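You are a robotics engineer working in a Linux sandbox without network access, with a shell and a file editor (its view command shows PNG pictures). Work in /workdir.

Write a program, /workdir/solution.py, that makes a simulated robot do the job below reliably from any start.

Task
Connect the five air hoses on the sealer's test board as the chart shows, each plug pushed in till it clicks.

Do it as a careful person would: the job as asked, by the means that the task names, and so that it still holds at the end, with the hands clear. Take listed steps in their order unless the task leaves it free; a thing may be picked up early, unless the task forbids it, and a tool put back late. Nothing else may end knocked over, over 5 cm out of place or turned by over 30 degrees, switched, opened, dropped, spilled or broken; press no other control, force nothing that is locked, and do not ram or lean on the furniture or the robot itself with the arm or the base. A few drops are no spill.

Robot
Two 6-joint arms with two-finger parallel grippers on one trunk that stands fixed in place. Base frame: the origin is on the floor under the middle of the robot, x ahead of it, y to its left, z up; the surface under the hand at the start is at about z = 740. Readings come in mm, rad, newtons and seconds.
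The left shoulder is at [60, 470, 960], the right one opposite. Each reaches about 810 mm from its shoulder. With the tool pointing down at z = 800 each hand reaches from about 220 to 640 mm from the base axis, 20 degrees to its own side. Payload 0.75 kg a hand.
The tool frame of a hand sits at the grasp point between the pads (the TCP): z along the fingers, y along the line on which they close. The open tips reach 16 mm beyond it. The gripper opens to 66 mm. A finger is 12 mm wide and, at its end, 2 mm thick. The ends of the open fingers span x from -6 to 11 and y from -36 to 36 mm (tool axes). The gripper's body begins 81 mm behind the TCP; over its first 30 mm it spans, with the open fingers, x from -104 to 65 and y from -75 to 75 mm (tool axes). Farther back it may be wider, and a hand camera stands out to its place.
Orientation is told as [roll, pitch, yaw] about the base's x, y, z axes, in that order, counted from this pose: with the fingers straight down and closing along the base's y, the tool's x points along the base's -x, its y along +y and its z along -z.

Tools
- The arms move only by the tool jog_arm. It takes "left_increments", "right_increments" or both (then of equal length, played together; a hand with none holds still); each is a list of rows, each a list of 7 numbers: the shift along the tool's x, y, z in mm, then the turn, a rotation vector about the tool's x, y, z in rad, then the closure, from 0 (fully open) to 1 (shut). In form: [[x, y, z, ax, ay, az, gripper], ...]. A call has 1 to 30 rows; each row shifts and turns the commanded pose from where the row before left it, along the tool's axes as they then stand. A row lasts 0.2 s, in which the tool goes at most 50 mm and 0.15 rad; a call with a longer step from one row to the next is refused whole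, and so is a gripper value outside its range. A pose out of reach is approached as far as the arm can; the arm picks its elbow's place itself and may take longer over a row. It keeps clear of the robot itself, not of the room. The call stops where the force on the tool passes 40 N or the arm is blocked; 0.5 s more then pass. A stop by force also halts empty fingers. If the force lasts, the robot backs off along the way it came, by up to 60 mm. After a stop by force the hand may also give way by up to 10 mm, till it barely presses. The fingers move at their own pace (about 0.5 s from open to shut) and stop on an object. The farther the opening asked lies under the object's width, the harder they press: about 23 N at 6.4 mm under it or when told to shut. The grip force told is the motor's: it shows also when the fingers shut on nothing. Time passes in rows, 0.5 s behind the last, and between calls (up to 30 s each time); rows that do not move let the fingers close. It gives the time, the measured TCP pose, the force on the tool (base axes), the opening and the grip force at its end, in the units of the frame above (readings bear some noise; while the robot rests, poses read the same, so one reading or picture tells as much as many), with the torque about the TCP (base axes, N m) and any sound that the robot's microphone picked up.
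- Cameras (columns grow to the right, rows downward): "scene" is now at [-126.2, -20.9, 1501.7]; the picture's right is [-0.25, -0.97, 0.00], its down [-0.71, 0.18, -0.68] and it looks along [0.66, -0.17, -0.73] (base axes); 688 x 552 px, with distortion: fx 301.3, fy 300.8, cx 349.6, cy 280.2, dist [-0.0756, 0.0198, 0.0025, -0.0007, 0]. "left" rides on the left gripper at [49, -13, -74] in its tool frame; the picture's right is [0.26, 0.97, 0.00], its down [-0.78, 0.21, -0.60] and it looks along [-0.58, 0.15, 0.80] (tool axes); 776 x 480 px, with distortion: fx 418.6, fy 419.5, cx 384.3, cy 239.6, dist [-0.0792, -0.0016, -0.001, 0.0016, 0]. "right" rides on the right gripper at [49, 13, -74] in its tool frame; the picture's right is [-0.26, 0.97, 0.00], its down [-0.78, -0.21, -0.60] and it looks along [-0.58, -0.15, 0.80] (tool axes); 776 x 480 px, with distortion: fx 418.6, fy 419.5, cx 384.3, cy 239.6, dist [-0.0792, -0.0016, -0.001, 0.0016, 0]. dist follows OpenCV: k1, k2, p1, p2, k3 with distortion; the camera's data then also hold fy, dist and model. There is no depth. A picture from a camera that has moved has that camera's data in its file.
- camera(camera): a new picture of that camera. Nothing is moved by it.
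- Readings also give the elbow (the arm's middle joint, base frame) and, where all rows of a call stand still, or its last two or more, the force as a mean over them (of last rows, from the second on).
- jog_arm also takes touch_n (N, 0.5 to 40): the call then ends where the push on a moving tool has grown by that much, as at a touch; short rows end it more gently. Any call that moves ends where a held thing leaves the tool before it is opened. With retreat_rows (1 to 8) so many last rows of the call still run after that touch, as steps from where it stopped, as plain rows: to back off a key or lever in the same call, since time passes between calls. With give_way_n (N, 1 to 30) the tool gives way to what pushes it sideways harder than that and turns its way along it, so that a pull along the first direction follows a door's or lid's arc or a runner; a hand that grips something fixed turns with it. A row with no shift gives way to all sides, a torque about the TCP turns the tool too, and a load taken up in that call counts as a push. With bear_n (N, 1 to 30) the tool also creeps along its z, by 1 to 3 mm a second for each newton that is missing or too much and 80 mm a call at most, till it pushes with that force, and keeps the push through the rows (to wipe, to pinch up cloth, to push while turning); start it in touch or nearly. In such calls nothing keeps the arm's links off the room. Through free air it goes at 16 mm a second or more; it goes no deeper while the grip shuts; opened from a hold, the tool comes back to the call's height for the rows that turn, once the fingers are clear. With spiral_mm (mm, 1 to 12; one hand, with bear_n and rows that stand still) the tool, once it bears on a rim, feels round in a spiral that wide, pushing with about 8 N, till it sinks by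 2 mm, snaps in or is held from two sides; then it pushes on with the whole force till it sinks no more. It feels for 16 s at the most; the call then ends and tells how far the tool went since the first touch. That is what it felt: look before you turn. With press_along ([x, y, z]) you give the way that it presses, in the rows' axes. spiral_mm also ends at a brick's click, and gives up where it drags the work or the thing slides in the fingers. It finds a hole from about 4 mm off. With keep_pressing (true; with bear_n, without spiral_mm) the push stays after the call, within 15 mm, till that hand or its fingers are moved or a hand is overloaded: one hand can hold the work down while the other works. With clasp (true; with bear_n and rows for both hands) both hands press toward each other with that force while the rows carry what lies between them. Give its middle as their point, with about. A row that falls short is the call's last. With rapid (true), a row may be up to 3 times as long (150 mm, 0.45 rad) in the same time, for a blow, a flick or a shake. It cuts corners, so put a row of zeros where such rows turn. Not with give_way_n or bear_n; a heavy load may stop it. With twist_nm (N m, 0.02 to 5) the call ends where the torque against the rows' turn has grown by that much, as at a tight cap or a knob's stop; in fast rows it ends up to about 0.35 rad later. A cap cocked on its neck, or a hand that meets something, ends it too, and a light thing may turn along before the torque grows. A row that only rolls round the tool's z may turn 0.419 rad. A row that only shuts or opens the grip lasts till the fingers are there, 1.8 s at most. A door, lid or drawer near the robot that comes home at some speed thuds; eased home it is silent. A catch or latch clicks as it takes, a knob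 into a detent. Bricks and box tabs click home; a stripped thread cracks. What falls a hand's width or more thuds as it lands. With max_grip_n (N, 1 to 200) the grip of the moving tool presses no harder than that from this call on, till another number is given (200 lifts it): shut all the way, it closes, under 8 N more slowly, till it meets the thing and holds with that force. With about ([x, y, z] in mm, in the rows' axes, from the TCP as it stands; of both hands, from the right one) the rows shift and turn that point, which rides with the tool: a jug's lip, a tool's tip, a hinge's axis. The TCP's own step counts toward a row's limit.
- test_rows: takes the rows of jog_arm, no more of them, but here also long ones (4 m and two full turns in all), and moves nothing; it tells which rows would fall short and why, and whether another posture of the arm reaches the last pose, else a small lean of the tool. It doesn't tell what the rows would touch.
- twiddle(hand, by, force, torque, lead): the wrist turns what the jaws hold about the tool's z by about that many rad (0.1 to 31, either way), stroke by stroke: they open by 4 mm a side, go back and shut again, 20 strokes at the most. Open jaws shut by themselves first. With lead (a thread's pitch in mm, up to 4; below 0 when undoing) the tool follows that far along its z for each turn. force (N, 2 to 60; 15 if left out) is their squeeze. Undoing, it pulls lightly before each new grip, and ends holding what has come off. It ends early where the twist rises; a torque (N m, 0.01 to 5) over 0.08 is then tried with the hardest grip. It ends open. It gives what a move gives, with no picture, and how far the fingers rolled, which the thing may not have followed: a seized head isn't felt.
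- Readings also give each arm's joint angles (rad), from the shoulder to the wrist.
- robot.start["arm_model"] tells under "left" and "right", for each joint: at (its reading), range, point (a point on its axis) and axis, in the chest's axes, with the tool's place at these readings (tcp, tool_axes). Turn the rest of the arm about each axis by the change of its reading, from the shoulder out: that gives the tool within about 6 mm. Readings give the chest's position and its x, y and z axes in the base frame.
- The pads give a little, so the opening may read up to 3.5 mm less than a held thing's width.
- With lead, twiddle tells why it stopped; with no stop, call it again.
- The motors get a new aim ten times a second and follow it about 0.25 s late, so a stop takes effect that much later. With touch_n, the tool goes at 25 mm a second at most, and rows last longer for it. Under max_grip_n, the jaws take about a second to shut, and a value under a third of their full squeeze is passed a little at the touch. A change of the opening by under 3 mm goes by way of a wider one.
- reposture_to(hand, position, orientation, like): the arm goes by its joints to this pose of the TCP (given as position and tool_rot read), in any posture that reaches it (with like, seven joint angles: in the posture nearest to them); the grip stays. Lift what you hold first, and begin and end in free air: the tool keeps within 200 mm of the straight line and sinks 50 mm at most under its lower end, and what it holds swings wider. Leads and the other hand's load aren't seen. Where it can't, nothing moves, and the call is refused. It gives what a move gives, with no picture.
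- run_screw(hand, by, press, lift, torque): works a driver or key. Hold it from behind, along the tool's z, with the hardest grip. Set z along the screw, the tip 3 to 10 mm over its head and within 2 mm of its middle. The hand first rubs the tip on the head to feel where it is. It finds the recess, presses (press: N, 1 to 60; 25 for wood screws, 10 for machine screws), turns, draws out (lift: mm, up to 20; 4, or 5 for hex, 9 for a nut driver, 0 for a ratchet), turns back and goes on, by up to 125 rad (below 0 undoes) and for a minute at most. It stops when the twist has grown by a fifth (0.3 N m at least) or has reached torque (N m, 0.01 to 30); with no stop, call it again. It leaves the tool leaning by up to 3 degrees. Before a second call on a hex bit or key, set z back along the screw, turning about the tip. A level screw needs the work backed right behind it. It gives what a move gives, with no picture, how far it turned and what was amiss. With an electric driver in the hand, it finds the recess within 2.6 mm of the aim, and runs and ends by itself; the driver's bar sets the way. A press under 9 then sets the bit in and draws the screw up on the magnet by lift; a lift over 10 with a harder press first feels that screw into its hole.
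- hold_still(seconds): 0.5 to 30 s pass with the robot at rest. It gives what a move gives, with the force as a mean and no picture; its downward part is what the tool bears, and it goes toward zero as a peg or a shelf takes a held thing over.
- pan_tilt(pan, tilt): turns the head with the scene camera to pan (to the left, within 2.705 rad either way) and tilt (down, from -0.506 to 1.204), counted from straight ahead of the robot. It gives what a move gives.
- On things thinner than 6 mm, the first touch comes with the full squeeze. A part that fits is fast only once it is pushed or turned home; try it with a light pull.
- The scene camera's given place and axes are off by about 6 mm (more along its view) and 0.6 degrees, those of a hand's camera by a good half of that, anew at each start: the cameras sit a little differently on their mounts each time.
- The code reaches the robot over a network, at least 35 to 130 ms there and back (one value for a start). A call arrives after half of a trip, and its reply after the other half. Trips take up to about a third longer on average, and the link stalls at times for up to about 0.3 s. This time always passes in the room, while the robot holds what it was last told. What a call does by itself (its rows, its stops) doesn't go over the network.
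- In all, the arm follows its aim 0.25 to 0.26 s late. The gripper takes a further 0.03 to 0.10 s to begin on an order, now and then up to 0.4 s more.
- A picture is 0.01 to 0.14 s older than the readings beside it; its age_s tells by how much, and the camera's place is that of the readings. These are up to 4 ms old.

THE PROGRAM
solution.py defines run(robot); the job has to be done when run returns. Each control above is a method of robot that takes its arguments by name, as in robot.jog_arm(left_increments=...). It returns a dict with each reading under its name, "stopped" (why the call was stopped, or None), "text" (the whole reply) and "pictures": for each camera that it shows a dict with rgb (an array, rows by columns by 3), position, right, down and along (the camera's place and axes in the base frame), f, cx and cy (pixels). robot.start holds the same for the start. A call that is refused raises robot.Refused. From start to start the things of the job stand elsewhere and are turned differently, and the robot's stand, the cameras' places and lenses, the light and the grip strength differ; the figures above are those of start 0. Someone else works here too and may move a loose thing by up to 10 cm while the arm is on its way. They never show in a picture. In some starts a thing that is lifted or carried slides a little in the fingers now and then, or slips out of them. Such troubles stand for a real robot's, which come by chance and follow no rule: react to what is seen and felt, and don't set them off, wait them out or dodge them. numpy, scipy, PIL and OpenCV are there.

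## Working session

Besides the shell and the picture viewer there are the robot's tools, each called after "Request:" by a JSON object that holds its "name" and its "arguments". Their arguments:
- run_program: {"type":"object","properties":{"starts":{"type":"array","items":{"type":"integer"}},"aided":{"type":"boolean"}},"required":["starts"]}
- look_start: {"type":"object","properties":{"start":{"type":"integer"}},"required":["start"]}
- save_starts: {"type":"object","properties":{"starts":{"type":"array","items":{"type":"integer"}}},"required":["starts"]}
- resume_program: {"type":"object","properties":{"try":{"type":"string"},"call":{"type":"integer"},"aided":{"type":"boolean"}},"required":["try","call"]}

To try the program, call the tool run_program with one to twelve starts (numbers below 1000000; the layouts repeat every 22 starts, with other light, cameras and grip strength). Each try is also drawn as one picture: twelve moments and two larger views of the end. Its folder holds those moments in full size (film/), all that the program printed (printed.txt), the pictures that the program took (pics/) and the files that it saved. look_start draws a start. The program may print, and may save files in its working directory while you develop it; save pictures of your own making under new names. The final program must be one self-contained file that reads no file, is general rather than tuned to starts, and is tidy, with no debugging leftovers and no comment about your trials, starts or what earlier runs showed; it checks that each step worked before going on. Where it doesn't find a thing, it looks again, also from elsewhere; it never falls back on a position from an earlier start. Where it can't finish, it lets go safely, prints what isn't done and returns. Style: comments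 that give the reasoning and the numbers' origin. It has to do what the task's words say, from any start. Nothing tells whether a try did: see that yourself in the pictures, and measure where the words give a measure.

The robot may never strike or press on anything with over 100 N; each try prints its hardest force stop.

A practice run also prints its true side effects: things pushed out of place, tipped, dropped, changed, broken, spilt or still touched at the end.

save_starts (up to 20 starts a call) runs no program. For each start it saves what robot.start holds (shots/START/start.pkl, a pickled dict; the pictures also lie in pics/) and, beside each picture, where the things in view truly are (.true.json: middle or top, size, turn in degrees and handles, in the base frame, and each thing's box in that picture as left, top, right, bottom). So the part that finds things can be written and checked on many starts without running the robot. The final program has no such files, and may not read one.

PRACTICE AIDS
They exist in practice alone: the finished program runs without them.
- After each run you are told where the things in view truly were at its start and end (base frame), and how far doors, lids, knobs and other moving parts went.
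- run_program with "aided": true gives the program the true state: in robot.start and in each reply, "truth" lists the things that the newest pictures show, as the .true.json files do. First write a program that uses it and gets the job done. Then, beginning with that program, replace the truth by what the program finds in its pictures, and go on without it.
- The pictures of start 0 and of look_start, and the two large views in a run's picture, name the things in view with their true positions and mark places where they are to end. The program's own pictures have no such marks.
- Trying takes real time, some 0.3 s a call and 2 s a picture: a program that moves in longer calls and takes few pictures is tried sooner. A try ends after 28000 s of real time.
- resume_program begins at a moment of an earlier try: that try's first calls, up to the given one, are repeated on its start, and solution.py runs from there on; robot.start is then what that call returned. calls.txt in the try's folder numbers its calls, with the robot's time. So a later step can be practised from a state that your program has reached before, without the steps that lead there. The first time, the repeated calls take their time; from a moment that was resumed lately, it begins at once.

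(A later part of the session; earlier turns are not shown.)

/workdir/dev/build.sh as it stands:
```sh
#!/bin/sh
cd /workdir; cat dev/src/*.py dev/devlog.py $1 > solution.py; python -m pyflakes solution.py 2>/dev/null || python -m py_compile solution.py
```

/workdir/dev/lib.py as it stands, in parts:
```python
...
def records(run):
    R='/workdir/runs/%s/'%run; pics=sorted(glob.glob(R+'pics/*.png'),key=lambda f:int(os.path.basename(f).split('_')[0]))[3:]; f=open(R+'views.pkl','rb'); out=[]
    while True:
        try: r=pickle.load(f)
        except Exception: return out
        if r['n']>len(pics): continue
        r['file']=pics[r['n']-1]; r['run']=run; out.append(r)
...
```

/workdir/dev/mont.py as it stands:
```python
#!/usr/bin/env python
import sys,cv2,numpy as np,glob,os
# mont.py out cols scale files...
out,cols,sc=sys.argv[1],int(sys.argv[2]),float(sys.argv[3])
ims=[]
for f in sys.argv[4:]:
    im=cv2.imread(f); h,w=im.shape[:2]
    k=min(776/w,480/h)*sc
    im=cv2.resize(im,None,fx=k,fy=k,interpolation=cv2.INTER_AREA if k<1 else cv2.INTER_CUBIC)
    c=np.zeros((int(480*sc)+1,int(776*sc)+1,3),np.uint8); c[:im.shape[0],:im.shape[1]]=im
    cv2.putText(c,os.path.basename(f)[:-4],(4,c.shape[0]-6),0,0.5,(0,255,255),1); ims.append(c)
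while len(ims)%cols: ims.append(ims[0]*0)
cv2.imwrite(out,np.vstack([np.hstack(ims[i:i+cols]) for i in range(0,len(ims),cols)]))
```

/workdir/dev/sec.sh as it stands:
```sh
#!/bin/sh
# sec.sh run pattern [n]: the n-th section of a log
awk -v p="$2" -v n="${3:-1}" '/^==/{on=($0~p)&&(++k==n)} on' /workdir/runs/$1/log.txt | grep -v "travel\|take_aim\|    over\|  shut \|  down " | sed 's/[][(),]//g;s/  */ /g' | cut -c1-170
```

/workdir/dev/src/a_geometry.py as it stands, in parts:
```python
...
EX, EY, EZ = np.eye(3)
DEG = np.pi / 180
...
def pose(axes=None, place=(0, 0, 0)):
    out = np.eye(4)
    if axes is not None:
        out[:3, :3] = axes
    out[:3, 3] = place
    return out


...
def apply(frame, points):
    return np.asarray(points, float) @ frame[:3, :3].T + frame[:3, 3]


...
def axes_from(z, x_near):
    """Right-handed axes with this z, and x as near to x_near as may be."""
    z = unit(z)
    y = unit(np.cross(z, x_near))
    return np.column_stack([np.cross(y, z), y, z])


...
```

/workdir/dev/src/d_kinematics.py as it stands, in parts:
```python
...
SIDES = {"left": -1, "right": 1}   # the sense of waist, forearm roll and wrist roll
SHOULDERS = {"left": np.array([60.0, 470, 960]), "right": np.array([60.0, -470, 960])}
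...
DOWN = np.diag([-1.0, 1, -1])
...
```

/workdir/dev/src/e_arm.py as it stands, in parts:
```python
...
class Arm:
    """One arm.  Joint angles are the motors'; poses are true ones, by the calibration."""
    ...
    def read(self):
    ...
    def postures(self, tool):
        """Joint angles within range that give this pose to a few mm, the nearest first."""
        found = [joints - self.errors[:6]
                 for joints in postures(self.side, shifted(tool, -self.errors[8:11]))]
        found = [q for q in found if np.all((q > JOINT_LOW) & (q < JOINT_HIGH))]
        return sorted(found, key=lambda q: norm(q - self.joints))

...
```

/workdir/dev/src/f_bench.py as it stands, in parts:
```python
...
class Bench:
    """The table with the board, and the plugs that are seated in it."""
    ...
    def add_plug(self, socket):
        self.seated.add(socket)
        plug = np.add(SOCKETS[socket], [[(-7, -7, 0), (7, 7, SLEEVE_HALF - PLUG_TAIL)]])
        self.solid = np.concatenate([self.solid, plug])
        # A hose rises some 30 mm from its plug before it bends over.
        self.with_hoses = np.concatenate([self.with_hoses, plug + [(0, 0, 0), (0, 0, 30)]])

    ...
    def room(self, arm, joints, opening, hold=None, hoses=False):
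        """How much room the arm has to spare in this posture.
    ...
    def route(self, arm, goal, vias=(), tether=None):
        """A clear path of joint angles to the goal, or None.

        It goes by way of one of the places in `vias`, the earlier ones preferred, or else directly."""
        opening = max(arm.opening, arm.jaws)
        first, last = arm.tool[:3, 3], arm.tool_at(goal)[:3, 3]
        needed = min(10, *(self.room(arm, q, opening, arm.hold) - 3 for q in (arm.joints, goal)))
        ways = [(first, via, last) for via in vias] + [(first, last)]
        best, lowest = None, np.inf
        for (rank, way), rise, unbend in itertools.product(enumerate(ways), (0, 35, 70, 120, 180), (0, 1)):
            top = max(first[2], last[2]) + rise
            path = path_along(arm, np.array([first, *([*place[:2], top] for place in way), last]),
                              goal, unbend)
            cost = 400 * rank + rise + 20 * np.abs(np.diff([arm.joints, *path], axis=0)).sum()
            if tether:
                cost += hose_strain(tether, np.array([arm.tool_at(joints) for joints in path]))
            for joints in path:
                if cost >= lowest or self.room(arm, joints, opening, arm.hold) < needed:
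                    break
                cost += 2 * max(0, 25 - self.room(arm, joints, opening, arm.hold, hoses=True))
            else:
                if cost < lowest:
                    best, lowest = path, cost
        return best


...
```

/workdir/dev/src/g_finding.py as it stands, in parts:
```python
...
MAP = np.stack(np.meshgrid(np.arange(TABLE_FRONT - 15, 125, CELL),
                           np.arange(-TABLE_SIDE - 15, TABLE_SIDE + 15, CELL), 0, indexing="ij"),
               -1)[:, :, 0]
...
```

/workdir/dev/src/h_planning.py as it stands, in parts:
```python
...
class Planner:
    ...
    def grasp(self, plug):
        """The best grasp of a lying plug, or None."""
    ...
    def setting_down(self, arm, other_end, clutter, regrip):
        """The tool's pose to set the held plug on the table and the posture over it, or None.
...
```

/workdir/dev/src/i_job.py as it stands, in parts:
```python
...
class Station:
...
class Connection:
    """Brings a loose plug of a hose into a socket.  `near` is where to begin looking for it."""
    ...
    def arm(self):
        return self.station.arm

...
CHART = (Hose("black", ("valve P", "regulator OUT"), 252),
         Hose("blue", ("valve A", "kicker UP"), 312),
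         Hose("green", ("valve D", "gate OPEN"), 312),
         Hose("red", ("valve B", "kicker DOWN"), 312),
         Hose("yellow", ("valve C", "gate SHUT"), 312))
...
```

```bash
cd /workdir/dev && python - <<'EOF'
def sub(f,a,b,n=1):
    s=open(f).read(); assert s.count(a)==n,(f,a,s.count(a)); open(f,'w').write(s.replace(a,b))
f='src/f_bench.py'
sub(f,"needed = min(10, *(","needed = min(2, *(")
sub(f,'''                if cost >= lowest or self.room(arm, joints, opening, arm.hold) < needed:
                    break
                cost += 2 * max(0, 25 - self.room(arm, joints, opening, arm.hold, hoses=True))
''','''                if cost >= lowest or (room := self.room(arm, joints, opening, arm.hold)) < needed:
                    break
                cost += (40 * max(0, 10 - room)
                         + 2 * max(0, 25 - self.room(arm, joints, opening, arm.hold, hoses=True)))
''')
open('ed.py','w').write('''def sub(f,a,b,n=1):
    import glob
    f=glob.glob('/workdir/dev/src/%s_*.py'%f)[0] if len(f)==1 else f
    s=open(f).read(); assert s.count(a)==n,(f,a,s.count(a)); open(f,'w').write(s.replace(a,b))
def between(f,a,b,new):
    import glob
    f=glob.glob('/workdir/dev/src/%s_*.py'%f)[0] if len(f)==1 else f
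    s=open(f).read(); i=s.index(a); j=s.index(b,i) if b else len(s); open(f,'w').write(s[:i]+new+s[j:])
''')
open('lib.py','a').write('''
def SAY(*a): pass
def fakearms(r):
    out=[]
    for side,(e,m) in zip(SIDES,r['arms']):
        a=Arm.__new__(Arm); a.side=side; a.errors=e; a.told_mount=m; a.hold=None; a.opening=a.jaws=24.
        a.joints=postures(side,pose(DOWN,SHOULDERS[side]+[290,0,50]))[0]
        if side==r['side']: a.joints=r['joints']; a.hold=r['hold']
        out.append(a)
    return out
def fakeconn(r,colour):
    b=Bench(r['board'])
    for s in r['seated']: b.add_plug(s)
    st=Station.__new__(Station); st.arms=fakearms(r); st.bench=b; st.arm=[a for a in st.arms if a.side==r['side']][0]; st.clutter=np.full(MAP.shape[:2],0.08,np.float32)
    h=[h for h in CHART if h.colour==colour][0]
    return Connection(st,h,[s for s in h.sockets if s not in b.seated][0],None)
def hd(p): return int(np.arctan2(p[1,2],p[0,2])/DEG)
''')
EOF
cat > t30.py <<'EOF'
from lib import *
for run in sys.argv[1:]:
    R=records(run); print('--',run)
    for a,r in zip(R,R[1:]):
        if a['name'].startswith('close') and r['name'].startswith('held') and a['fits']:
            col=r['name'].split()[1]; t=time.time(); c=fakeconn(r,col); plug=a['fits'][0][0]; plug[:3,:3]=axes_from(plug[:3,2],EZ)
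            g=c.planner.grasp(plug); t1=time.time()-t
            if g is None: print(col,c.socket,'NONE',plug[:3,3]); continue
            if g.cost<2.5 and c.socket!='regulator OUT': continue
            oe=c.tether.anchor if c.tether else apply(plug,-c.length*EZ)
            o=[]
            for rg in (1,0):
                t=time.time(); f=c.planner.setting_down(c.arm,oe,c.station.clutter,rg) if c.planner.ease[c.arm]<99 or not rg else None
                o.append('%s %.1fs'%(f and '(%d,%d|%d nat %d)'%(*(f[0]@c.arm.hold)[:2,3],hd(f[0]@c.arm.hold),np.arctan2(*(f[0][:2,3]-oe[:2])[::-1])/DEG),time.time()-t))
            print(col,c.socket.split()[1],'(%d,%d|%d)'%(*plug[:2,3],hd(plug)),g.arm.side[0],'s%d l%d a%d o%d c%.1f %.1fs'%(g.slant/DEG,g.lean/DEG,g.along,g.opening,g.cost,t1),'ease',np.array(list(c.planner.ease.values())),'| held',r['side'][0],*o)
EOF
python t30.py 013_start1 013_start3 013_start5 013_start8 013_start10 013_start15
```

```text
-- 013_start1
black OUT (329,49|173) r s90 l0 a0 o24 c4.4 0.2s ease [ inf 1.57] | held l None 0.0s (278,0|174 nat 152) 0.1s
black OUT (332,81|146) r s73 l-10 a0 o24 c6.1 0.2s ease [ inf 1.57] | held l None 0.0s (278,-41|165 nat 166) 0.1s
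black OUT (332,89|140) r s57 l-20 a0 o17 c5.8 0.2s ease [ inf 1.57] | held l None 0.0s (278,-62|173 nat 173) 0.1s
green D (254,-121|82) r s73 l10 a0 o24 c3.3 0.7s ease [ inf 0.52] | held r (293,-125|94 nat 75) 0.2s (293,-125|74 nat 75) 0.2s
red DOWN (352,-304|-116) r s90 l0 a0 o24 c6.4 0.6s ease [0.54  inf] | held r None 0.0s (278,63|146 nat 147) 0.1s
red DOWN (262,-164|177) r s90 l0 a0 o24 c6.4 0.6s ease [0.54  inf] | held r None 0.0s (278,105|116 nat 138) 0.1s
red DOWN (265,-117|164) l s90 l20 a0 o24 c5.5 0.6s ease [0.54  inf] | held r None 0.0s (278,105|117 nat 138) 0.1s
yellow C (228,-16|-98) r s73 l-20 a0 o17 c5.6 0.6s ease [ inf 0.76] | held l None 0.0s (293,-125|-86 nat -87) 0.2s
yellow SHUT (325,121|125) r s57 l-20 a0 o24 c3.3 0.7s ease [ inf 0.48] | held l None 0.0s (293,63|128 nat 128) 0.1s
black OUT (345,88|147) l s65 l20 a0 o24 cinf 0.3s ease [inf inf] | held l None 0.0s (338,84|121 nat 121) 0.1s
black OUT (333,80|150) l s57 l20 a-21 o14 cinf 0.3s ease [inf inf] | held l None 0.0s (338,84|101 nat 122) 0.1s
black OUT (358,104|120) l s65 l-20 a21 o11 cinf 0.4s ease [inf inf] | held l None 0.0s (338,84|121 nat 121) 0.1s
-- 013_start3
black OUT (368,225|130) l s57 l0 a0 o24 c3.1 0.3s ease [2.54 1.79] | held l (304,176|113 nat 134) 0.2s (291,-97|-118 nat -140) 0.1s
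black OUT (364,144|59) l s57 l0 a0 o24 c3.1 0.4s ease [2.54 1.79] | held l (304,176|112 nat 133) 0.3s (290,-76|-124 nat -144) 0.1s
yellow C (225,45|-89) r s90 l-10 a0 o24 c4.7 0.7s ease [0.8  0.79] | held r (291,-118|-81 nat -81) 0.2s (291,-118|-81 nat -81) 0.2s
yellow SHUT (280,219|124) l s57 l0 a0 o24 c6.0 0.6s ease [ inf 0.52] | held l None 0.0s (291,-118|-103 nat -145) 0.1s
yellow SHUT (265,131|176) r s73 l-20 a0 o24 c4.2 0.6s ease [ inf 0.52] | held l None 0.0s (291,-118|-103 nat -145) 0.1s
yellow SHUT (266,69|176) r s73 l-10 a0 o24 c3.1 0.6s ease [ inf 0.52] | held r (291,-139|-118 nat -139) 0.2s (291,-118|-143 nat -143) 0.1s
black OUT (365,130|63) l s57 l0 a0 o24 c8.5 0.3s ease [ inf 2.97] | held l None 0.0s (290,-76|-124 nat -144) 0.1s
black OUT (345,149|72) l s57 l0 a0 o24 c8.5 0.3s ease [ inf 2.97] | held l None 0.0s (291,-97|-119 nat -139) 0.1s
red DOWN (426,-88|159) r s57 l-20 a0 o24 c8.1 0.7s ease [0.5 inf] | held r None 0.0s (289,112|125 nat 167) 0.1s
red DOWN (271,-59|-179) l s90 l10 a0 o24 c4.4 0.6s ease [0.5 inf] | held l (333,239|101 nat 122) 0.6s (274,112|165 nat 166) 0.1s
-- 013_start5
red DOWN (423,-292|-114) r s90 l0 a0 o24 c6.4 0.5s ease [0.55  inf] | held r None 0.0s (295,74|152 nat 153) 0.1s
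red DOWN (312,-73|153) l s108 l0 a0 o24 c4.1 0.5s ease [0.55  inf] | held r None 0.0s (295,116|125 nat 145) 0.1s
yellow SHUT (370,120|135) r s57 l-28 a0 o17 c5.5 0.7s ease [ inf 0.48] | held l None 0.0s (295,32|165 nat 145) 0.1s
yellow SHUT (340,85|153) r s73 l-10 a0 o24 c3.1 0.7s ease [ inf 0.48] | held l None 0.0s (295,-9|-165 nat 152) 0.1s
yellow SHUT (383,121|130) r s65 l-28 a0 o17 c5.7 0.7s ease [ inf 0.48] | held l None 0.0s (295,-30|159 nat 159) 0.1s
black OUT (419,-243|28) r s57 l-10 a0 o24 c4.8 0.2s ease [ inf 2.97] | held r (370,-219|-110 nat -132) 0.2s (400,-240|-100 nat -122) 0.1s
black OUT (424,-200|90) r s57 l0 a0 o24 c3.6 0.2s ease [ inf 2.97] | held r (370,-219|-111 nat -132) 0.2s (385,-219|-108 nat -129) 0.1s
-- 013_start8
red DOWN (403,-321|-129) r s65 l0 a0 o24 c6.4 0.3s ease [0.57  inf] | held r None 0.0s (340,61|124 nat 145) 0.1s
red DOWN (359,-126|149) r s90 l0 a0 o24 c6.4 0.4s ease [0.57  inf] | held r None 0.0s (355,82|118 nat 139) 0.1s
yellow C (350,-26|-91) r s73 l10 a0 o24 c3.1 0.4s ease [ inf 0.75] | held r (355,-169|-91 nat -90) 0.2s (355,-169|-91 nat -90) 0.2s
yellow SHUT (424,79|129) r s65 l-20 a0 o24 c3.4 0.6s ease [ inf 0.53] | held l None 0.0s (340,-22|145 nat 145) 0.1s
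-- 013_start10
black OUT (375,-219|-140) r s57 l0 a0 o24 c2.2 0.3s ease [2.56 1.58] | held r (347,-198|-101 nat -122) 0.1s (347,-198|-101 nat -122) 0.1s
red B (224,-100|92) r s90 l20 a0 o24 c5.8 0.7s ease [0.79 0.8 ] | held r (286,-114|80 nat 80) 0.2s (286,74|84 nat 84) 0.1s
red DOWN (320,-232|-129) r s65 l0 a0 o24 c6.3 0.5s ease [0.52  inf] | held r None 0.0s (286,95|132 nat 154) 0.1s
red DOWN (279,-120|176) l s90 l20 a0 o24 c5.5 0.5s ease [0.52  inf] | held r None 0.0s (286,74|138 nat 159) 0.1s
red DOWN (258,-72|157) l s90 l0 a0 o24 c3.4 0.5s ease [0.52  inf] | held r None 0.0s (286,95|132 nat 153) 0.1s
yellow C (245,76|-102) l s57 l-10 a0 o24 c3.0 0.5s ease [1.36 0.78] | held l (286,116|-96 nat -96) 0.1s (286,-114|-93 nat -93) 0.1s
yellow SHUT (364,196|112) l s65 l0 a0 o24 c6.3 0.6s ease [inf 0.5] | held l None 0.0s (286,-51|173 nat 174) 0.1s
yellow SHUT (338,144|149) r s73 l-28 a0 o24 c5.0 0.6s ease [inf 0.5] | held l None 0.0s (286,-51|174 nat 174) 0.1s
yellow SHUT (277,75|177) r s73 l-10 a0 o24 c3.1 0.6s ease [inf 0.5] | held r (286,-114|156 nat -162) 0.5s (286,-114|-163 nat -164) 0.1s
-- 013_start15
black OUT (349,251|154) l s57 l0 a0 o24 c3.2 0.3s ease [2.55 1.78] | held l (312,222|113 nat 133) 0.2s (314,-71|-111 nat -132) 0.1s
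red B (259,3|85) l s73 l10 a0 o24 c3.1 0.5s ease [0.76  inf] | held r None 0.0s (283,117|82 nat 83) 0.1s
red DOWN (321,-109|-133) l s90 l20 a0 o24 c5.5 0.5s ease [0.48  inf] | held r None 0.0s (283,33|-152 nat -152) 0.1s
yellow C (216,3|-91) r s90 l-10 a0 o24 c4.7 0.6s ease [0.79 0.79] | held r (284,-113|-82 nat -81) 0.2s (283,54|-57 nat -77) 0.1s
yellow SHUT (268,246|139) l s57 l0 a0 o24 c6.0 0.6s ease [ inf 0.54] | held l None 0.0s (284,-113|-117 nat -137) 0.1s
yellow SHUT (271,117|-151) r s90 l-20 a0 o24 c5.5 0.6s ease [ inf 0.54] | held l None 0.0s (284,-113|-117 nat -137) 0.1s
```

```bash
cd /workdir/dev && cat > x_force.py <<'EOF'
CHART=CHART[:1]+CHART[3:4]
_firm=Connection.firmly_held
def _firmly(self):
    if not hasattr(self,'once') and self.socket!='valve P': self.once=1; return False
    return _firm(self)
Connection.firmly_held=_firmly
EOF
./build.sh dev/x_force.py
```

```text
(no output)
```

Request:
{"name": "run_program", "arguments": {"starts": [1,3,5,8,6,9,11,20], "aided": true}}

```text
start 1: the program ran to its end; ended at 328 s after 217 calls; force stops 0; side effects: none; picture: runs/014_start1/film.png
truly, at the start (base frame, mm): black air hose middle [340.0, -129.0, 744.0]; black hose plug middle [333.0, 19.0, 747.0], turned 118.0 degrees; black hose plug middle [347.0, -277.0, 747.0], turned 103.0 degrees; blue air hose middle [308.0, 158.0, 743.0]; blue hose plug middle [323.0, 336.0, 747.0], turned 95.0 degrees; blue hose plug middle [292.0, -19.0, 747.0], turned 118.0 degrees; red air hose middle [306.0, -397.0, 743.0]; red hose plug middle [303.0, -219.0, 747.0], turned 109.0 degrees; red hose plug middle [310.0, -575.0, 747.0], turned 111.0 degrees; yellow air hose middle [253.0, 160.0, 743.0]; yellow hose plug middle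 [275.0, 337.0, 747.0], turned 107.0 degrees; yellow hose plug middle [230.0, -16.0, 747.0], turned 94.0 degrees; green air hose middle [235.0, -295.0, 743.0]; green hose plug middle [257.0, -119.0, 747.0], turned 97.0 degrees; air line chart middle [740.0, -137.0, 873.0], turned -94.0 degrees
truly, at the end (base frame, mm): black air hose middle [501.0, -95.0, 879.0]; black hose plug middle [445.0, -80.0, 798.0], turned -4.0 degrees; black hose plug middle [545.0, -110.0, 803.0], turned -161.0 degrees; blue air hose middle [308.0, 158.0, 743.0]; blue hose plug middle [323.0, 336.0, 747.0], turned 95.0 degrees; blue hose plug middle [292.0, -19.0, 747.0], turned 154.0 degrees; red air hose middle [465.0, 41.0, 835.0]; red hose plug middle [445.0, -40.0, 797.0], turned 0.0 degrees; red hose plug middle [520.0, 150.0, 804.0], turned 141.0 degrees; yellow air hose middle [253.0, 160.0, 743.0]; yellow hose plug middle [275.0, 337.0, 747.0], turned 107.0 degrees; yellow hose plug middle [230.0, -16.0, 747.0], turned 94.0 degrees; green air hose middle [235.0, -295.0, 743.0]; green hose plug middle [257.0, -119.0, 747.0], turned 97.0 degrees
IN P; re OUT; IN OUT; re B; IN B; lay DOWN; IN DOWN; All five hoses are connected.
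sim 328 real 530 cpu 31 pics 55

start 3: the program ran to its end; ended at 409 s after 260 calls; force stops 0; side effects: none; picture: runs/014_start3/film.png
truly, at the start (base frame, mm): black air hose middle [340.0, 88.0, 744.0]; black hose plug middle [356.0, 235.0, 747.0], turned 109.0 degrees; black hose plug middle [324.0, -59.0, 747.0], turned 94.0 degrees; blue air hose middle [284.0, 217.0, 743.0]; blue hose plug middle [293.0, 395.0, 747.0], turned 97.0 degrees; blue hose plug middle [276.0, 39.0, 747.0], turned 120.0 degrees; red air hose middle [304.0, -298.0, 743.0]; red hose plug middle [233.0, -135.0, 747.0], turned 164.0 degrees; red hose plug middle [365.0, -465.0, 747.0], turned 142.0 degrees; yellow air hose middle [230.0, 213.0, 743.0]; yellow hose plug middle [228.0, 391.0, 747.0], turned 114.0 degrees; yellow hose plug middle [231.0, 35.0, 747.0], turned 102.0 degrees; green air hose middle [257.0, -215.0, 743.0]; green hose plug middle [249.0, -37.0, 747.0], turned 109.0 degrees; green hose plug middle [265.0, -393.0, 747.0], turned 109.0 degrees; air line chart middle [711.0, 122.0, 873.0], turned -89.0 degrees
truly, at the end (base frame, mm): black air hose middle [504.0, 5.0, 877.0]; black hose plug middle [545.0, -10.0, 803.0], turned -16.0 degrees; black hose plug middle [445.0, 20.0, 797.0], turned -175.0 degrees; blue air hose middle [284.0, 217.0, 743.0]; blue hose plug middle [293.0, 395.0, 747.0], turned 101.0 degrees; blue hose plug middle [276.0, 39.0, 747.0], turned 146.0 degrees; red air hose middle [472.0, 138.0, 835.0]; red hose plug middle [445.0, 60.0, 797.0], turned 6.0 degrees; red hose plug middle [521.0, 250.0, 804.0], turned 164.0 degrees; yellow air hose middle [230.0, 213.0, 743.0]; yellow hose plug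 middle [228.0, 391.0, 747.0], turned 114.0 degrees; yellow hose plug middle [231.0, 35.0, 747.0], turned 102.0 degrees; green air hose middle [257.0, -215.0, 743.0]; green hose plug middle [248.0, -37.0, 747.0], turned 109.0 degrees; green hose plug middle [265.0, -393.0, 747.0], turned 157.0 degrees
re P; IN P; M OUT; re OUT; IN OUT; re B; IN B; lay DOWN; re DOWN; IN DOWN; All five hoses are connected.
sim 409 real 625 cpu 44 pics 68

start 5: the program ran to its end; ended at 332 s after 215 calls; force stops 0; side effects: none; picture: runs/014_start5/film.png
truly, at the start (base frame, mm): black air hose middle [380.0, -47.0, 745.0]; black hose plug middle [352.0, 98.0, 752.0], turned 18.0 degrees; black hose plug middle [398.0, -194.0, 747.0], turned 140.0 degrees; blue air hose middle [402.0, 200.0, 743.0]; blue hose plug middle [442.0, 372.0, 747.0], turned -11.0 degrees; blue hose plug middle [314.0, 53.0, 748.0], turned 125.0 degrees; red air hose middle [372.0, -225.0, 743.0]; red hose plug middle [346.0, -49.0, 747.0], turned 116.0 degrees; red hose plug middle [399.0, -401.0, 747.0], turned 118.0 degrees; yellow air hose middle [287.0, 87.0, 743.0]; yellow hose plug middle [304.0, 264.0, 747.0], turned 109.0 degrees; yellow hose plug middle [270.0, -90.0, 747.0], turned 96.0 degrees; green air hose middle [347.0, -303.0, 743.0]; green hose plug middle [311.0, -129.0, 747.0], turned 116.0 degrees; green hose plug middle [383.0, -477.0, 747.0], turned 118.0 degrees
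truly, at the end (base frame, mm): black air hose middle [552.0, -90.0, 878.0]; black hose plug middle [495.0, -80.0, 797.0], turned 0.0 degrees; black hose plug middle [595.0, -110.0, 803.0], turned -155.0 degrees; blue air hose middle [397.0, 197.0, 743.0]; blue hose plug middle [446.0, 367.0, 747.0], turned -7.0 degrees; blue hose plug middle [314.0, 42.0, 747.0], turned 135.0 degrees; red air hose middle [512.0, 42.0, 839.0]; red hose plug middle [495.0, -40.0, 797.0], turned -9.0 degrees; red hose plug middle [570.0, 150.0, 803.0], turned 126.0 degrees; yellow air hose middle [287.0, 87.0, 743.0]; yellow hose plug middle [304.0, 264.0, 747.0], turned 109.0 degrees; yellow hose plug middle [270.0, -90.0, 747.0], turned 96.0 degrees; green air hose middle [347.0, -303.0, 743.0]; green hose plug middle [311.0, -129.0, 747.0], turned 116.0 degrees; green hose plug middle [383.0, -477.0, 747.0], turned 118.0 degrees
IN P; re OUT; IN OUT; re B; IN B; lay DOWN; IN DOWN; All five hoses are connected.
sim 332 real 541 cpu 28 pics 54

start 8: the program ran to its end; ended at 615 s after 300 calls; force stops 0; side effects: none; picture: runs/014_start8/film.png
truly, at the start (base frame, mm): black air hose middle [483.0, -72.0, 749.0]; black hose plug middle [562.0, 51.0, 755.0], turned 142.0 degrees; black hose plug middle [431.0, -210.0, 747.0], turned -17.0 degrees; blue air hose middle [414.0, 70.0, 743.0]; blue hose plug middle [429.0, 247.0, 747.0], turned 102.0 degrees; blue hose plug middle [401.0, -107.0, 747.0], turned 119.0 degrees; red air hose middle [315.0, -352.0, 743.0]; red hose plug middle [314.0, -174.0, 747.0], turned 108.0 degrees; red hose plug middle [317.0, -530.0, 747.0], turned 110.0 degrees; yellow air hose middle [352.0, 146.0, 743.0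]; yellow hose plug middle [358.0, 324.0, 747.0], turned 112.0 degrees; yellow hose plug middle [347.0, -32.0, 747.0], turned 100.0 degrees; green air hose middle [405.0, -355.0, 743.0]; green hose plug middle [367.0, -181.0, 747.0], turned 117.0 degrees; green hose plug middle [444.0, -529.0, 747.0], turned 119.0 degrees
truly, at the end (base frame, mm): black air hose middle [573.0, -38.0, 816.0]; black hose plug middle [564.0, 91.0, 758.0], turned -133.0 degrees; black hose plug middle [545.0, -130.0, 797.0], turned -127.0 degrees; blue air hose middle [414.0, 70.0, 743.0]; blue hose plug middle [429.0, 247.0, 747.0], turned 102.0 degrees; blue hose plug middle [401.0, -107.0, 747.0], turned 119.0 degrees; red air hose middle [558.0, -8.0, 840.0]; red hose plug middle [545.0, -90.0, 797.0], turned 2.0 degrees; red hose plug middle [619.0, 100.0, 803.0], turned 104.0 degrees; yellow air hose middle [352.0, 146.0, 743.0]; yellow hose plug middle [358.0, 324.0, 747.0], turned 112.0 degrees; yellow hose plug middle [347.0, -32.0, 747.0], turned 100.0 degrees; green air hose middle [405.0, -355.0, 743.0]; green hose plug middle [367.0, -181.0, 747.0], turned -174.0 degrees; green hose plug middle [444.0, -529.0, 747.0], turned 18.0 degrees
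IN P; black hose: no plug found that can be grasped
re B; IN B; lay DOWN; IN DOWN; black hose: no plug found that can be grasped
Not done: black hose to regulator OUT
sim 614 real 853 cpu 99 pics 88

start 6: the program ran to its end; ended at 379 s after 253 calls; force stops 0; side effects: none; picture: runs/014_start6/film.png
truly, at the start (base frame, mm): black air hose middle [337.0, 51.0, 744.0]; black hose plug middle [335.0, 199.0, 747.0], turned 116.0 degrees; black hose plug middle [339.0, -97.0, 747.0], turned 101.0 degrees; blue air hose middle [302.0, 267.0, 743.0]; blue hose plug middle [299.0, 445.0, 747.0], turned 100.0 degrees; blue hose plug middle [304.0, 89.0, 747.0], turned 124.0 degrees; red air hose middle [225.0, -235.0, 743.0]; red hose plug middle [218.0, -57.0, 747.0], turned 110.0 degrees; red hose plug middle [232.0, -413.0, 747.0], turned 112.0 degrees; yellow air hose middle [239.0, 268.0, 743.0]; yellow hose plug middle [232.0, 446.0, 747.0], turned 116.0 degrees; yellow hose plug middle [246.0, 90.0, 747.0], turned 104.0 degrees; green air hose middle [307.0, -222.0, 743.0]; green hose plug middle [267.0, -49.0, 747.0], turned 117.0 degrees; green hose plug middle [348.0, -396.0, 747.0], turned 120.0 degrees
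truly, at the end (base frame, mm): black air hose middle [504.0, 7.0, 877.0]; black hose plug middle [545.0, -10.0, 804.0], turned -16.0 degrees; black hose plug middle [445.0, 20.0, 797.0], turned 180.0 degrees; blue air hose middle [302.0, 267.0, 743.0]; blue hose plug middle [299.0, 445.0, 747.0], turned 100.0 degrees; blue hose plug middle [304.0, 89.0, 747.0], turned 124.0 degrees; red air hose middle [473.0, 136.0, 832.0]; red hose plug middle [445.0, 60.0, 797.0], turned 1.0 degrees; red hose plug middle [520.0, 250.0, 804.0], turned 178.0 degrees; yellow air hose middle [239.0, 268.0, 743.0]; yellow hose plug middle [232.0, 446.0, 747.0], turned 116.0 degrees; yellow hose plug middle [246.0, 90.0, 747.0], turned 104.0 degrees; green air hose middle [308.0, -222.0, 743.0]; green hose plug middle [267.0, -49.0, 747.0], turned -171.0 degrees; green hose plug middle [348.0, -396.0, 747.0], turned 20.0 degrees
IN P; re OUT; M OUT; re OUT; M OUT; IN OUT; re B; IN B; re DOWN; IN DOWN; All five hoses are connected.
sim 379 real 636 cpu 38 pics 64

start 9: the program ran to its end; ended at 330 s after 214 calls; force stops 0; side effects: none; picture: runs/014_start9/film.png
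truly, at the start (base frame, mm): black air hose middle [320.0, -9.0, 744.0]; black hose plug middle [327.0, 139.0, 747.0], turned -3.0 degrees; black hose plug middle [301.0, -155.0, 747.0], turned 171.0 degrees; blue air hose middle [327.0, 200.0, 743.0]; blue hose plug middle [357.0, 375.0, 747.0], turned 89.0 degrees; blue hose plug middle [298.0, 24.0, 747.0], turned 115.0 degrees; red air hose middle [229.0, -237.0, 743.0]; red hose plug middle [235.0, -59.0, 747.0], turned 94.0 degrees; red hose plug middle [221.0, -415.0, 747.0], turned 108.0 degrees; yellow air hose middle [257.0, 262.0, 743.0]; yellow hose plug middle [286.0, 438.0, 747.0], turned 104.0 degrees; yellow hose plug middle [228.0, 86.0, 747.0], turned 92.0 degrees; green air hose middle [325.0, -221.0, 750.0]; green hose plug middle [257.0, -57.0, 748.0], turned -145.0 degrees; green hose plug middle [367.0, -393.0, 747.0], turned 7.0 degrees; air line chart middle [756.0, -128.0, 873.0], turned -91.0 degrees
truly, at the end (base frame, mm): black air hose middle [503.0, -45.0, 877.0]; black hose plug middle [445.0, -30.0, 797.0], turned 37.0 degrees; black hose plug middle [545.0, -60.0, 803.0], turned 163.0 degrees; blue air hose middle [395.0, -13.0, 772.0]; blue hose plug middle [344.0, 139.0, 747.0], turned 14.0 degrees; blue hose plug middle [357.0, -120.0, 751.0], turned 138.0 degrees; red air hose middle [467.0, 89.0, 838.0]; red hose plug middle [445.0, 10.0, 797.0], turned 1.0 degrees; red hose plug middle [520.0, 200.0, 803.0], turned 159.0 degrees; yellow air hose middle [257.0, 262.0, 743.0]; yellow hose plug middle [286.0, 438.0, 747.0], turned 104.0 degrees; yellow hose plug middle [228.0, 86.0, 747.0], turned 92.0 degrees; green air hose middle [526.0, -121.0, 789.0]; green hose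 plug middle [490.0, -24.0, 766.0], turned 137.0 degrees; green hose plug middle [417.0, -193.0, 755.0], turned 106.0 degrees
IN P; re OUT; IN OUT; re B; IN B; lay DOWN; IN DOWN; All five hoses are connected.
sim 330 real 636 cpu 29 pics 54

start 11: the program ran to its end; ended at 620 s after 370 calls; force stops 2, the hardest at 40 N; side effects: none; picture: runs/014_start11/film.png
truly, at the start (base frame, mm): black air hose middle [335.0, -231.0, 744.0]; black hose plug middle [351.0, -84.0, 747.0], turned 109.0 degrees; black hose plug middle [318.0, -378.0, 747.0], turned 67.0 degrees; blue air hose middle [312.0, 111.0, 743.0]; blue hose plug middle [326.0, 288.0, 747.0], turned 95.0 degrees; blue hose plug middle [296.0, -67.0, 747.0], turned 118.0 degrees; red air hose middle [308.0, -421.0, 743.0]; red hose plug middle [256.0, -251.0, 747.0], turned 125.0 degrees; red hose plug middle [361.0, -591.0, 747.0], turned 127.0 degrees; yellow air hose middle [239.0, 36.0, 743.0]; yellow hose plug middle [268.0, 211.0, 747.0], turned 104.0 degrees; green air hose middle [368.0, -435.0, 744.0]; green hose plug middle [307.0, -268.0, 747.0], turned -75.0 degrees; green hose plug middle [433.0, -601.0, 747.0], turned 125.0 degrees; air line chart middle [729.0, -227.0, 873.0], turned -91.0 degrees
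truly, at the end (base frame, mm): black air hose middle [503.0, -147.0, 878.0]; black hose plug middle [445.0, -130.0, 798.0], turned 2.0 degrees; black hose plug middle [545.0, -160.0, 803.0], turned 173.0 degrees; blue air hose middle [312.0, 111.0, 743.0]; blue hose plug middle [326.0, 288.0, 747.0], turned 95.0 degrees; blue hose plug middle [296.0, -67.0, 747.0], turned 118.0 degrees; red air hose middle [470.0, -12.0, 829.0]; red hose plug middle [445.0, -90.0, 797.0], turned -3.0 degrees; red hose plug middle [520.0, 100.0, 803.0], turned 166.0 degrees; yellow air hose middle [239.0, 36.0, 743.0]; yellow hose plug middle [268.0, 211.0, 747.0], turned 104.0 degrees; green air hose middle [516.0, -244.0, 794.0]; green hose plug middle [480.0, -124.0, 763.0], turned 57.0 degrees; green hose plug middle [409.0, -339.0, 758.0], turned 108.0 degrees
IN P; M OUT; M OUT; M OUT; M OUT; M OUT; M OUT; black hose: too many attempts
re B; M B; IN B; re DOWN; re DOWN; M DOWN; IN DOWN; M OUT; re OUT; M OUT; re OUT; M OUT; IN OUT; All five hoses are connected.
sim 620 real 950 cpu 111 pics 111

start 20: the program ran to its end; ended at 373 s after 229 calls; force stops 0; side effects: none; picture: runs/014_start20/film.png
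truly, at the start (base frame, mm): black air hose middle [452.0, -95.0, 744.0]; black hose plug middle [447.0, 53.0, 747.0], turned 117.0 degrees; black hose plug middle [459.0, -243.0, 747.0], turned 106.0 degrees; blue air hose middle [437.0, 111.0, 743.0]; blue hose plug middle [503.0, 274.0, 747.0], turned 43.0 degrees; blue hose plug middle [399.0, -62.0, 747.0], turned 101.0 degrees; red air hose middle [346.0, -362.0, 743.0]; red hose plug middle [347.0, -184.0, 747.0], turned 108.0 degrees; red hose plug middle [345.0, -540.0, 747.0], turned 110.0 degrees; yellow air hose middle [328.0, 55.0, 743.0]; yellow hose plug middle [318.0, 233.0, 747.0], turned 117.0 degrees; yellow hose plug middle [338.0, -123.0, 747.0], turned 105.0 degrees; green air hose middle [446.0, -365.0, 743.0]; green hose plug middle [400.0, -193.0, 747.0], turned 125.0 degrees; green hose plug middle [503.0, -532.0, 747.0], turned 140.0 degrees
truly, at the end (base frame, mm): black air hose middle [592.0, -114.0, 850.0]; black hose plug middle [645.0, -160.0, 803.0], turned 33.0 degrees; black hose plug middle [545.0, -130.0, 797.0], turned 178.0 degrees; blue air hose middle [437.0, 112.0, 743.0]; blue hose plug middle [502.0, 276.0, 747.0], turned -34.0 degrees; blue hose plug middle [399.0, -61.0, 747.0], turned 165.0 degrees; red air hose middle [563.0, -8.0, 842.0]; red hose plug middle [545.0, -90.0, 797.0], turned -10.0 degrees; red hose plug middle [621.0, 100.0, 803.0], turned 124.0 degrees; yellow air hose middle [328.0, 55.0, 743.0]; yellow hose plug middle [318.0, 233.0, 747.0], turned 117.0 degrees; yellow hose plug middle [338.0, -123.0, 747.0], turned 105.0 degrees; green air hose middle [446.0, -365.0, 743.0]; green hose plug middle [400.0, -193.0, 747.0], turned 124.0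 degrees; green hose plug middle [503.0, -532.0, 747.0], turned 176.0 degrees
IN P; lay OUT; IN OUT; re B; IN B; lay DOWN; IN DOWN; All five hoses are connected.
sim 373 real 583 cpu 30 pics 56
```

```bash
cd /workdir; cat > dev/brief.sh <<'EOF'
#!/bin/sh
# brief.sh run pattern [n]
/workdir/dev/sec.sh "$@" | grep -v " board \|push \|firm\|pull\|try \|^M " | sed 's/slant /s/;s/lean /l/;s/along /a/;s/ True//;s/\.0\b//g;s/\([0-9]\)\. /\1 /g' | cut -c1-${W:-110}
EOF
chmod +x dev/brief.sh; dev/brief.sh 014_start11 OUT 1; dev/brief.sh 014_start3 OUT;  dev/brief.sh 014_start6 OUT; dev/brief.sh 014_start8 "valve P"
```

```text
== black regulator OUT 121.2
 d025 search 356 -319 
 d026 search 319 -282 353 -328 745 -0.5 -0.8 -0 0.56
 pick right black 353.4 -327.6 745.4 -0.5 -0.8 -0 s65 l0 a0 24 cost 6.19
 d027 plug 0.56 False 353.3 -326.6 749.3 -28.8 -48 -12.2
MISHAP the plug does not lie where it was seen
 d028 search 356 -319 
 d029 search 319 -282 353 -328 745 -0.5 -0.8 -0.1 0.55
 d030 search 244 -320 353 -326 750 -0.5 -0.8 -0.2 0.61
 d031 search 394 -207 353 -325 751 -0.5 -0.8 -0.2 0.52
 d032 search 281 -207 
 pick right black 353.4 -325 750.8 -0.5 -0.8 -0.2 s57 l0 a0 24 cost 6.76
 d033 plug 0.54 False 353.2 -326.4 749.7 -29.2 -48.1 -10.9
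MISHAP the plug does not lie where it was seen
 d034 search 356 -319 
 d035 search 319 -282 
 d036 search 281 -245 353 -328 746 -0.5 -0.8 -0 0.56
 d037 search 394 -432 
 d038 search 206 -320 352 -327 750 -0.5 -0.8 -0.2 0.62
 d039 search 393 -169 353 -327 748 -0.5 -0.9 -0.1 0.51
 pick right black 352.4 -326.6 749.8 -0.5 -0.8 -0.2 s57 l0 a0 24 cost 9.77
 d040 plug 0.56 False 353 -326.7 749 -29 -48.2 -11 
MISHAP the plug does not lie where it was seen
 d041 search 356 -319 
 d042 search 319 -282 353 -328 746 -0.5 -0.8 -0 0.53
 d043 search 281 -245 354 -328 746 -0.5 -0.8 -0.1 0.56
 d044 search 432 -432 
 d045 search 206 -320 353 -327 750 -0.5 -0.9 -0.2 0.62
 pick right black 352.8 -326.5 749.9 -0.5 -0.9 -0.2 s57 l0 a0 24 cost 12.77
 d046 plug 0.55 False 353 -326.3 748.8 -29.1 -48.1 -11 
MISHAP the plug does not lie where it was seen
 d047 search 356 -319 
 d048 search 319 -282 353 -328 745 -0.5 -0.8 -0 0.5
 d049 search 281 -245 353 -326 750 -0.5 -0.8 -0.2 0.52
 d050 search 394 -432 
 d051 search 206 -320 353 -327 750 -0.5 -0.9 -0.2 0.6
 pick right black 353 -326.4 749.7 -0.5 -0.8 -0.2 s57 l0 a0 24 cost 15.76
 d052 plug 0.55 False 353 -326.5 749 -29.1 -48.2 -10.8
MISHAP the plug does not lie where it was seen
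 d053 search 356 -319 353 -327 745 -0.5 -0.9 -0 0.55
 d054 search 319 -282 353 -328 745 -0.5 -0.8 -0.1 0.5
 d055 search 281 -245 353 -328 746 -0.5 -0.8 -0 0.54
 d056 search 432 -432 
 pick right black 353.4 -328.3 745.6 -0.5 -0.8 -0 s65 l0 a0 24 cost 21.19
 d057 plug 0.55 False 353 -326.6 749.7 -29.1 -48.3 -10.1
MISHAP the plug does not lie where it was seen
MISHAP too many attempts
== black regulator OUT 127.1
 d027 search 340 214 366 242 747 -0.5 0.8 -0.4 0.4
 d028 search 303 176 366 240 757 -0.5 0.7 -0.5 0.4 388 220 754 0.7 -0.7 0 0.43
 pick left black 387.6 219.5 754.4 0.7 -0.7 0 s57 l0 a0 24 cost 0.07
 d029 plug 0.38 False 382.5 215 754.8 30 -48.7 3.1
MISHAP the plug does not lie where it was seen
 d030 search 377 214 366 242 746 -0.5 0.8 -0.4 0.39
 d031 search 340 176 
 d032 search 303 139 
 d033 search 452 327 
 pick left black 366 242.4 746.3 -0.5 0.8 -0.4 s57 l-10 a0 17.5 cost 8.67
 d034 plug 0.59 366.4 241.1 753 -28.1 43.2 -25 
 d035 close 0.62 365.1 241.8 754.4 -28.1 43.4 -24.6 -0.1 0.4 1.9 -0.6 0.6
 d036 held 0.61 w 12.8 5.2 -0.2 12.5 56.1
re regulator OUT 304.1 176 747.3 -23.4 52.3 -0.9
 d037 close 0.54 298.5 185.4 749.2 -40 40.5 -6.3 20.4 -6.5 2.2 -2.1 10.1
 d038 held 0.69 w 12.8 10.3 -0 11.6 52.93
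 carry regulator OUT -70 2.96
 d039 held 0.71 w 12.4 10.3 -0.1 11.3 51.77
 d040 held 0.71 w 12.4 10.3 -0.1 11.3 51.84
IN regulator OUT d041
== black regulator OUT 116.8
 d025 search 351 162 365 201 749 -0.8 0.5 -0.4 0.43
 pick left black 365 200.9 748.7 -0.8 0.5 -0.4 s57 l0 a0 24 cost 5.03
 d026 plug 0.54 365.4 200.7 750.7 -43.7 30.4 -21.2
 d027 close 0.57 365.2 200.6 750.8 -43.9 30 -21.3 0.4 -0.1 0.1 -0.1 0.1
 d028 held 0.68 w 12.7 5.9 -0.1 10.7 59.81
re regulator OUT 344.9 183.5 749 7.8 56.8 0 
 d029 close 0.22 False 343.8 185.4 749.1 -10.9 56.2 0.5 19 0.5 2.1 -1.3 3.5
MISHAP the plug is no longer under the hand
 d030 search 351 162 337 200 750 -0.6 0.7 -0.3 0.58
 pick left black 337 200.4 750.3 -0.6 0.7 -0.3 s57 l0 a0 24 cost 5.14
 d031 plug 0.59 337.5 200.2 749.1 -36.4 41.7 -14.7
 d032 close 0.59 337.4 200.3 749.1 -37.1 42 -12 0.3 2.7 0.1 -0.1 0.2
 d033 held 0.67 w 12.7 3.7 -0.2 11.8 64.24
re regulator OUT 344.9 183.5 747 8.6 56.7 0 
 d034 close 0.15 False 343.2 185.4 748.8 -5.3 57 -0.1 14 -0.1 1.8 -1.7 2.5
MISHAP the plug is no longer under the hand
 d035 search 351 162 338 203 751 -0.6 0.8 -0.2 0.6
 d036 search 313 125 338 203 750 -0.6 0.7 -0.2 0.46
 d037 search 389 237 337 204 745 -0.6 0.8 -0.1 0.63
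 d038 search 238 163 338 205 747 -0.7 0.7 -0.1 0.63
 pick left black 338.2 203 750.2 -0.6 0.7 -0.2 s57 l0 a0 24 cost 8.15
 d039 plug 0.63 338.5 203.6 749.2 -35.2 43.1 -13.6
 d040 close 0.59 338.5 203.8 748.9 -36 43.3 -10.6 0.6 3.1 -0.3 0.1 0.2
 d041 held 0.68 w 12.7 4.3 -0.1 10.9 60.59
 carry regulator OUT -70 3.28
 d042 held 0.73 w 12.7 4.4 -0.2 11.1 62.51
 d043 held 0.75 w 12.7 4.3 -0.2 11.1 62.56
IN regulator OUT d044
== black valve P 70.2
 d018 search 377 -130 436 -205 745 -0.3 -0.9 0.1 0.64
 d019 search 527 20 436 -204 747 -0.3 -1 0 0.62
 d020 search 564 57 567 56 753 0.6 0.8 0 0.66 436 -204 746 -0.3 -0.9 0 0.56
 pick right black 436 -203.6 746.8 -0.3 -1 0 s65 l0 a0 24 cost 2.43
 d021 plug 0.64 436 -204.1 747.7 -17.3 -54.6 0.2
 d022 close 0.64 436 -204 748.3 -17.3 -54.6 0.3 0 0.1 0.6 0.1 -0.1
 d023 held 0.7 w 12.5 3.8 0.5 10.8 65.41
 carry valve P 0 1.14
 d024 held 0.79 w 12.5 3.7 0.4 10.6 65.71
 d025 held 0.79 w 12.5 3.6 0.4 10.8 65.86
IN valve P d026
```

```bash
cd /workdir/runs && ls 014_start9 | grep "^d0[1-4]" | tr '\n' ' '; ../dev/mont.py ../tmp/a.png 3 0.6 $(ls 014_start9/d0*jpg | grep -v "board\|scene\|fingers" | head -12)
```

```text
d010_board.jpg d011_board.jpg d011_fingers.jpg d012_board.jpg d013_board.jpg d014_board.jpg d015_board.jpg d016_board.jpg d017_board.jpg d018_search_black.jpg d019_plug_black.jpg d020_close_black.jpg d021_held_black.jpg d022_board.jpg d022_held_black.jpg d023_board.jpg d023_held_black.jpg d024_in.jpg d025_search_black.jpg d026_plug_black.jpg d027_close_black.jpg d028_held_black.jpg d029_close_black.jpg d030_held_black.jpg d031_board.jpg d031_held_black.jpg d032_board.jpg d032_held_black.jpg d033_in.jpg d034_search_red.jpg d035_plug_red.jpg d036_close_red.jpg d037_held_red.jpg d038_close_red.jpg d039_held_red.jpg d040_board.jpg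 d040_held_red.jpg d041_board.jpg d041_held_red.jpg d042_in.jpg d043_search_red.jpg d044_plug_red.jpg d045_close_red.jpg d046_held_red.jpg d047_search_red.jpg d048_plug_red.jpg d049_close_red.jpg 
```

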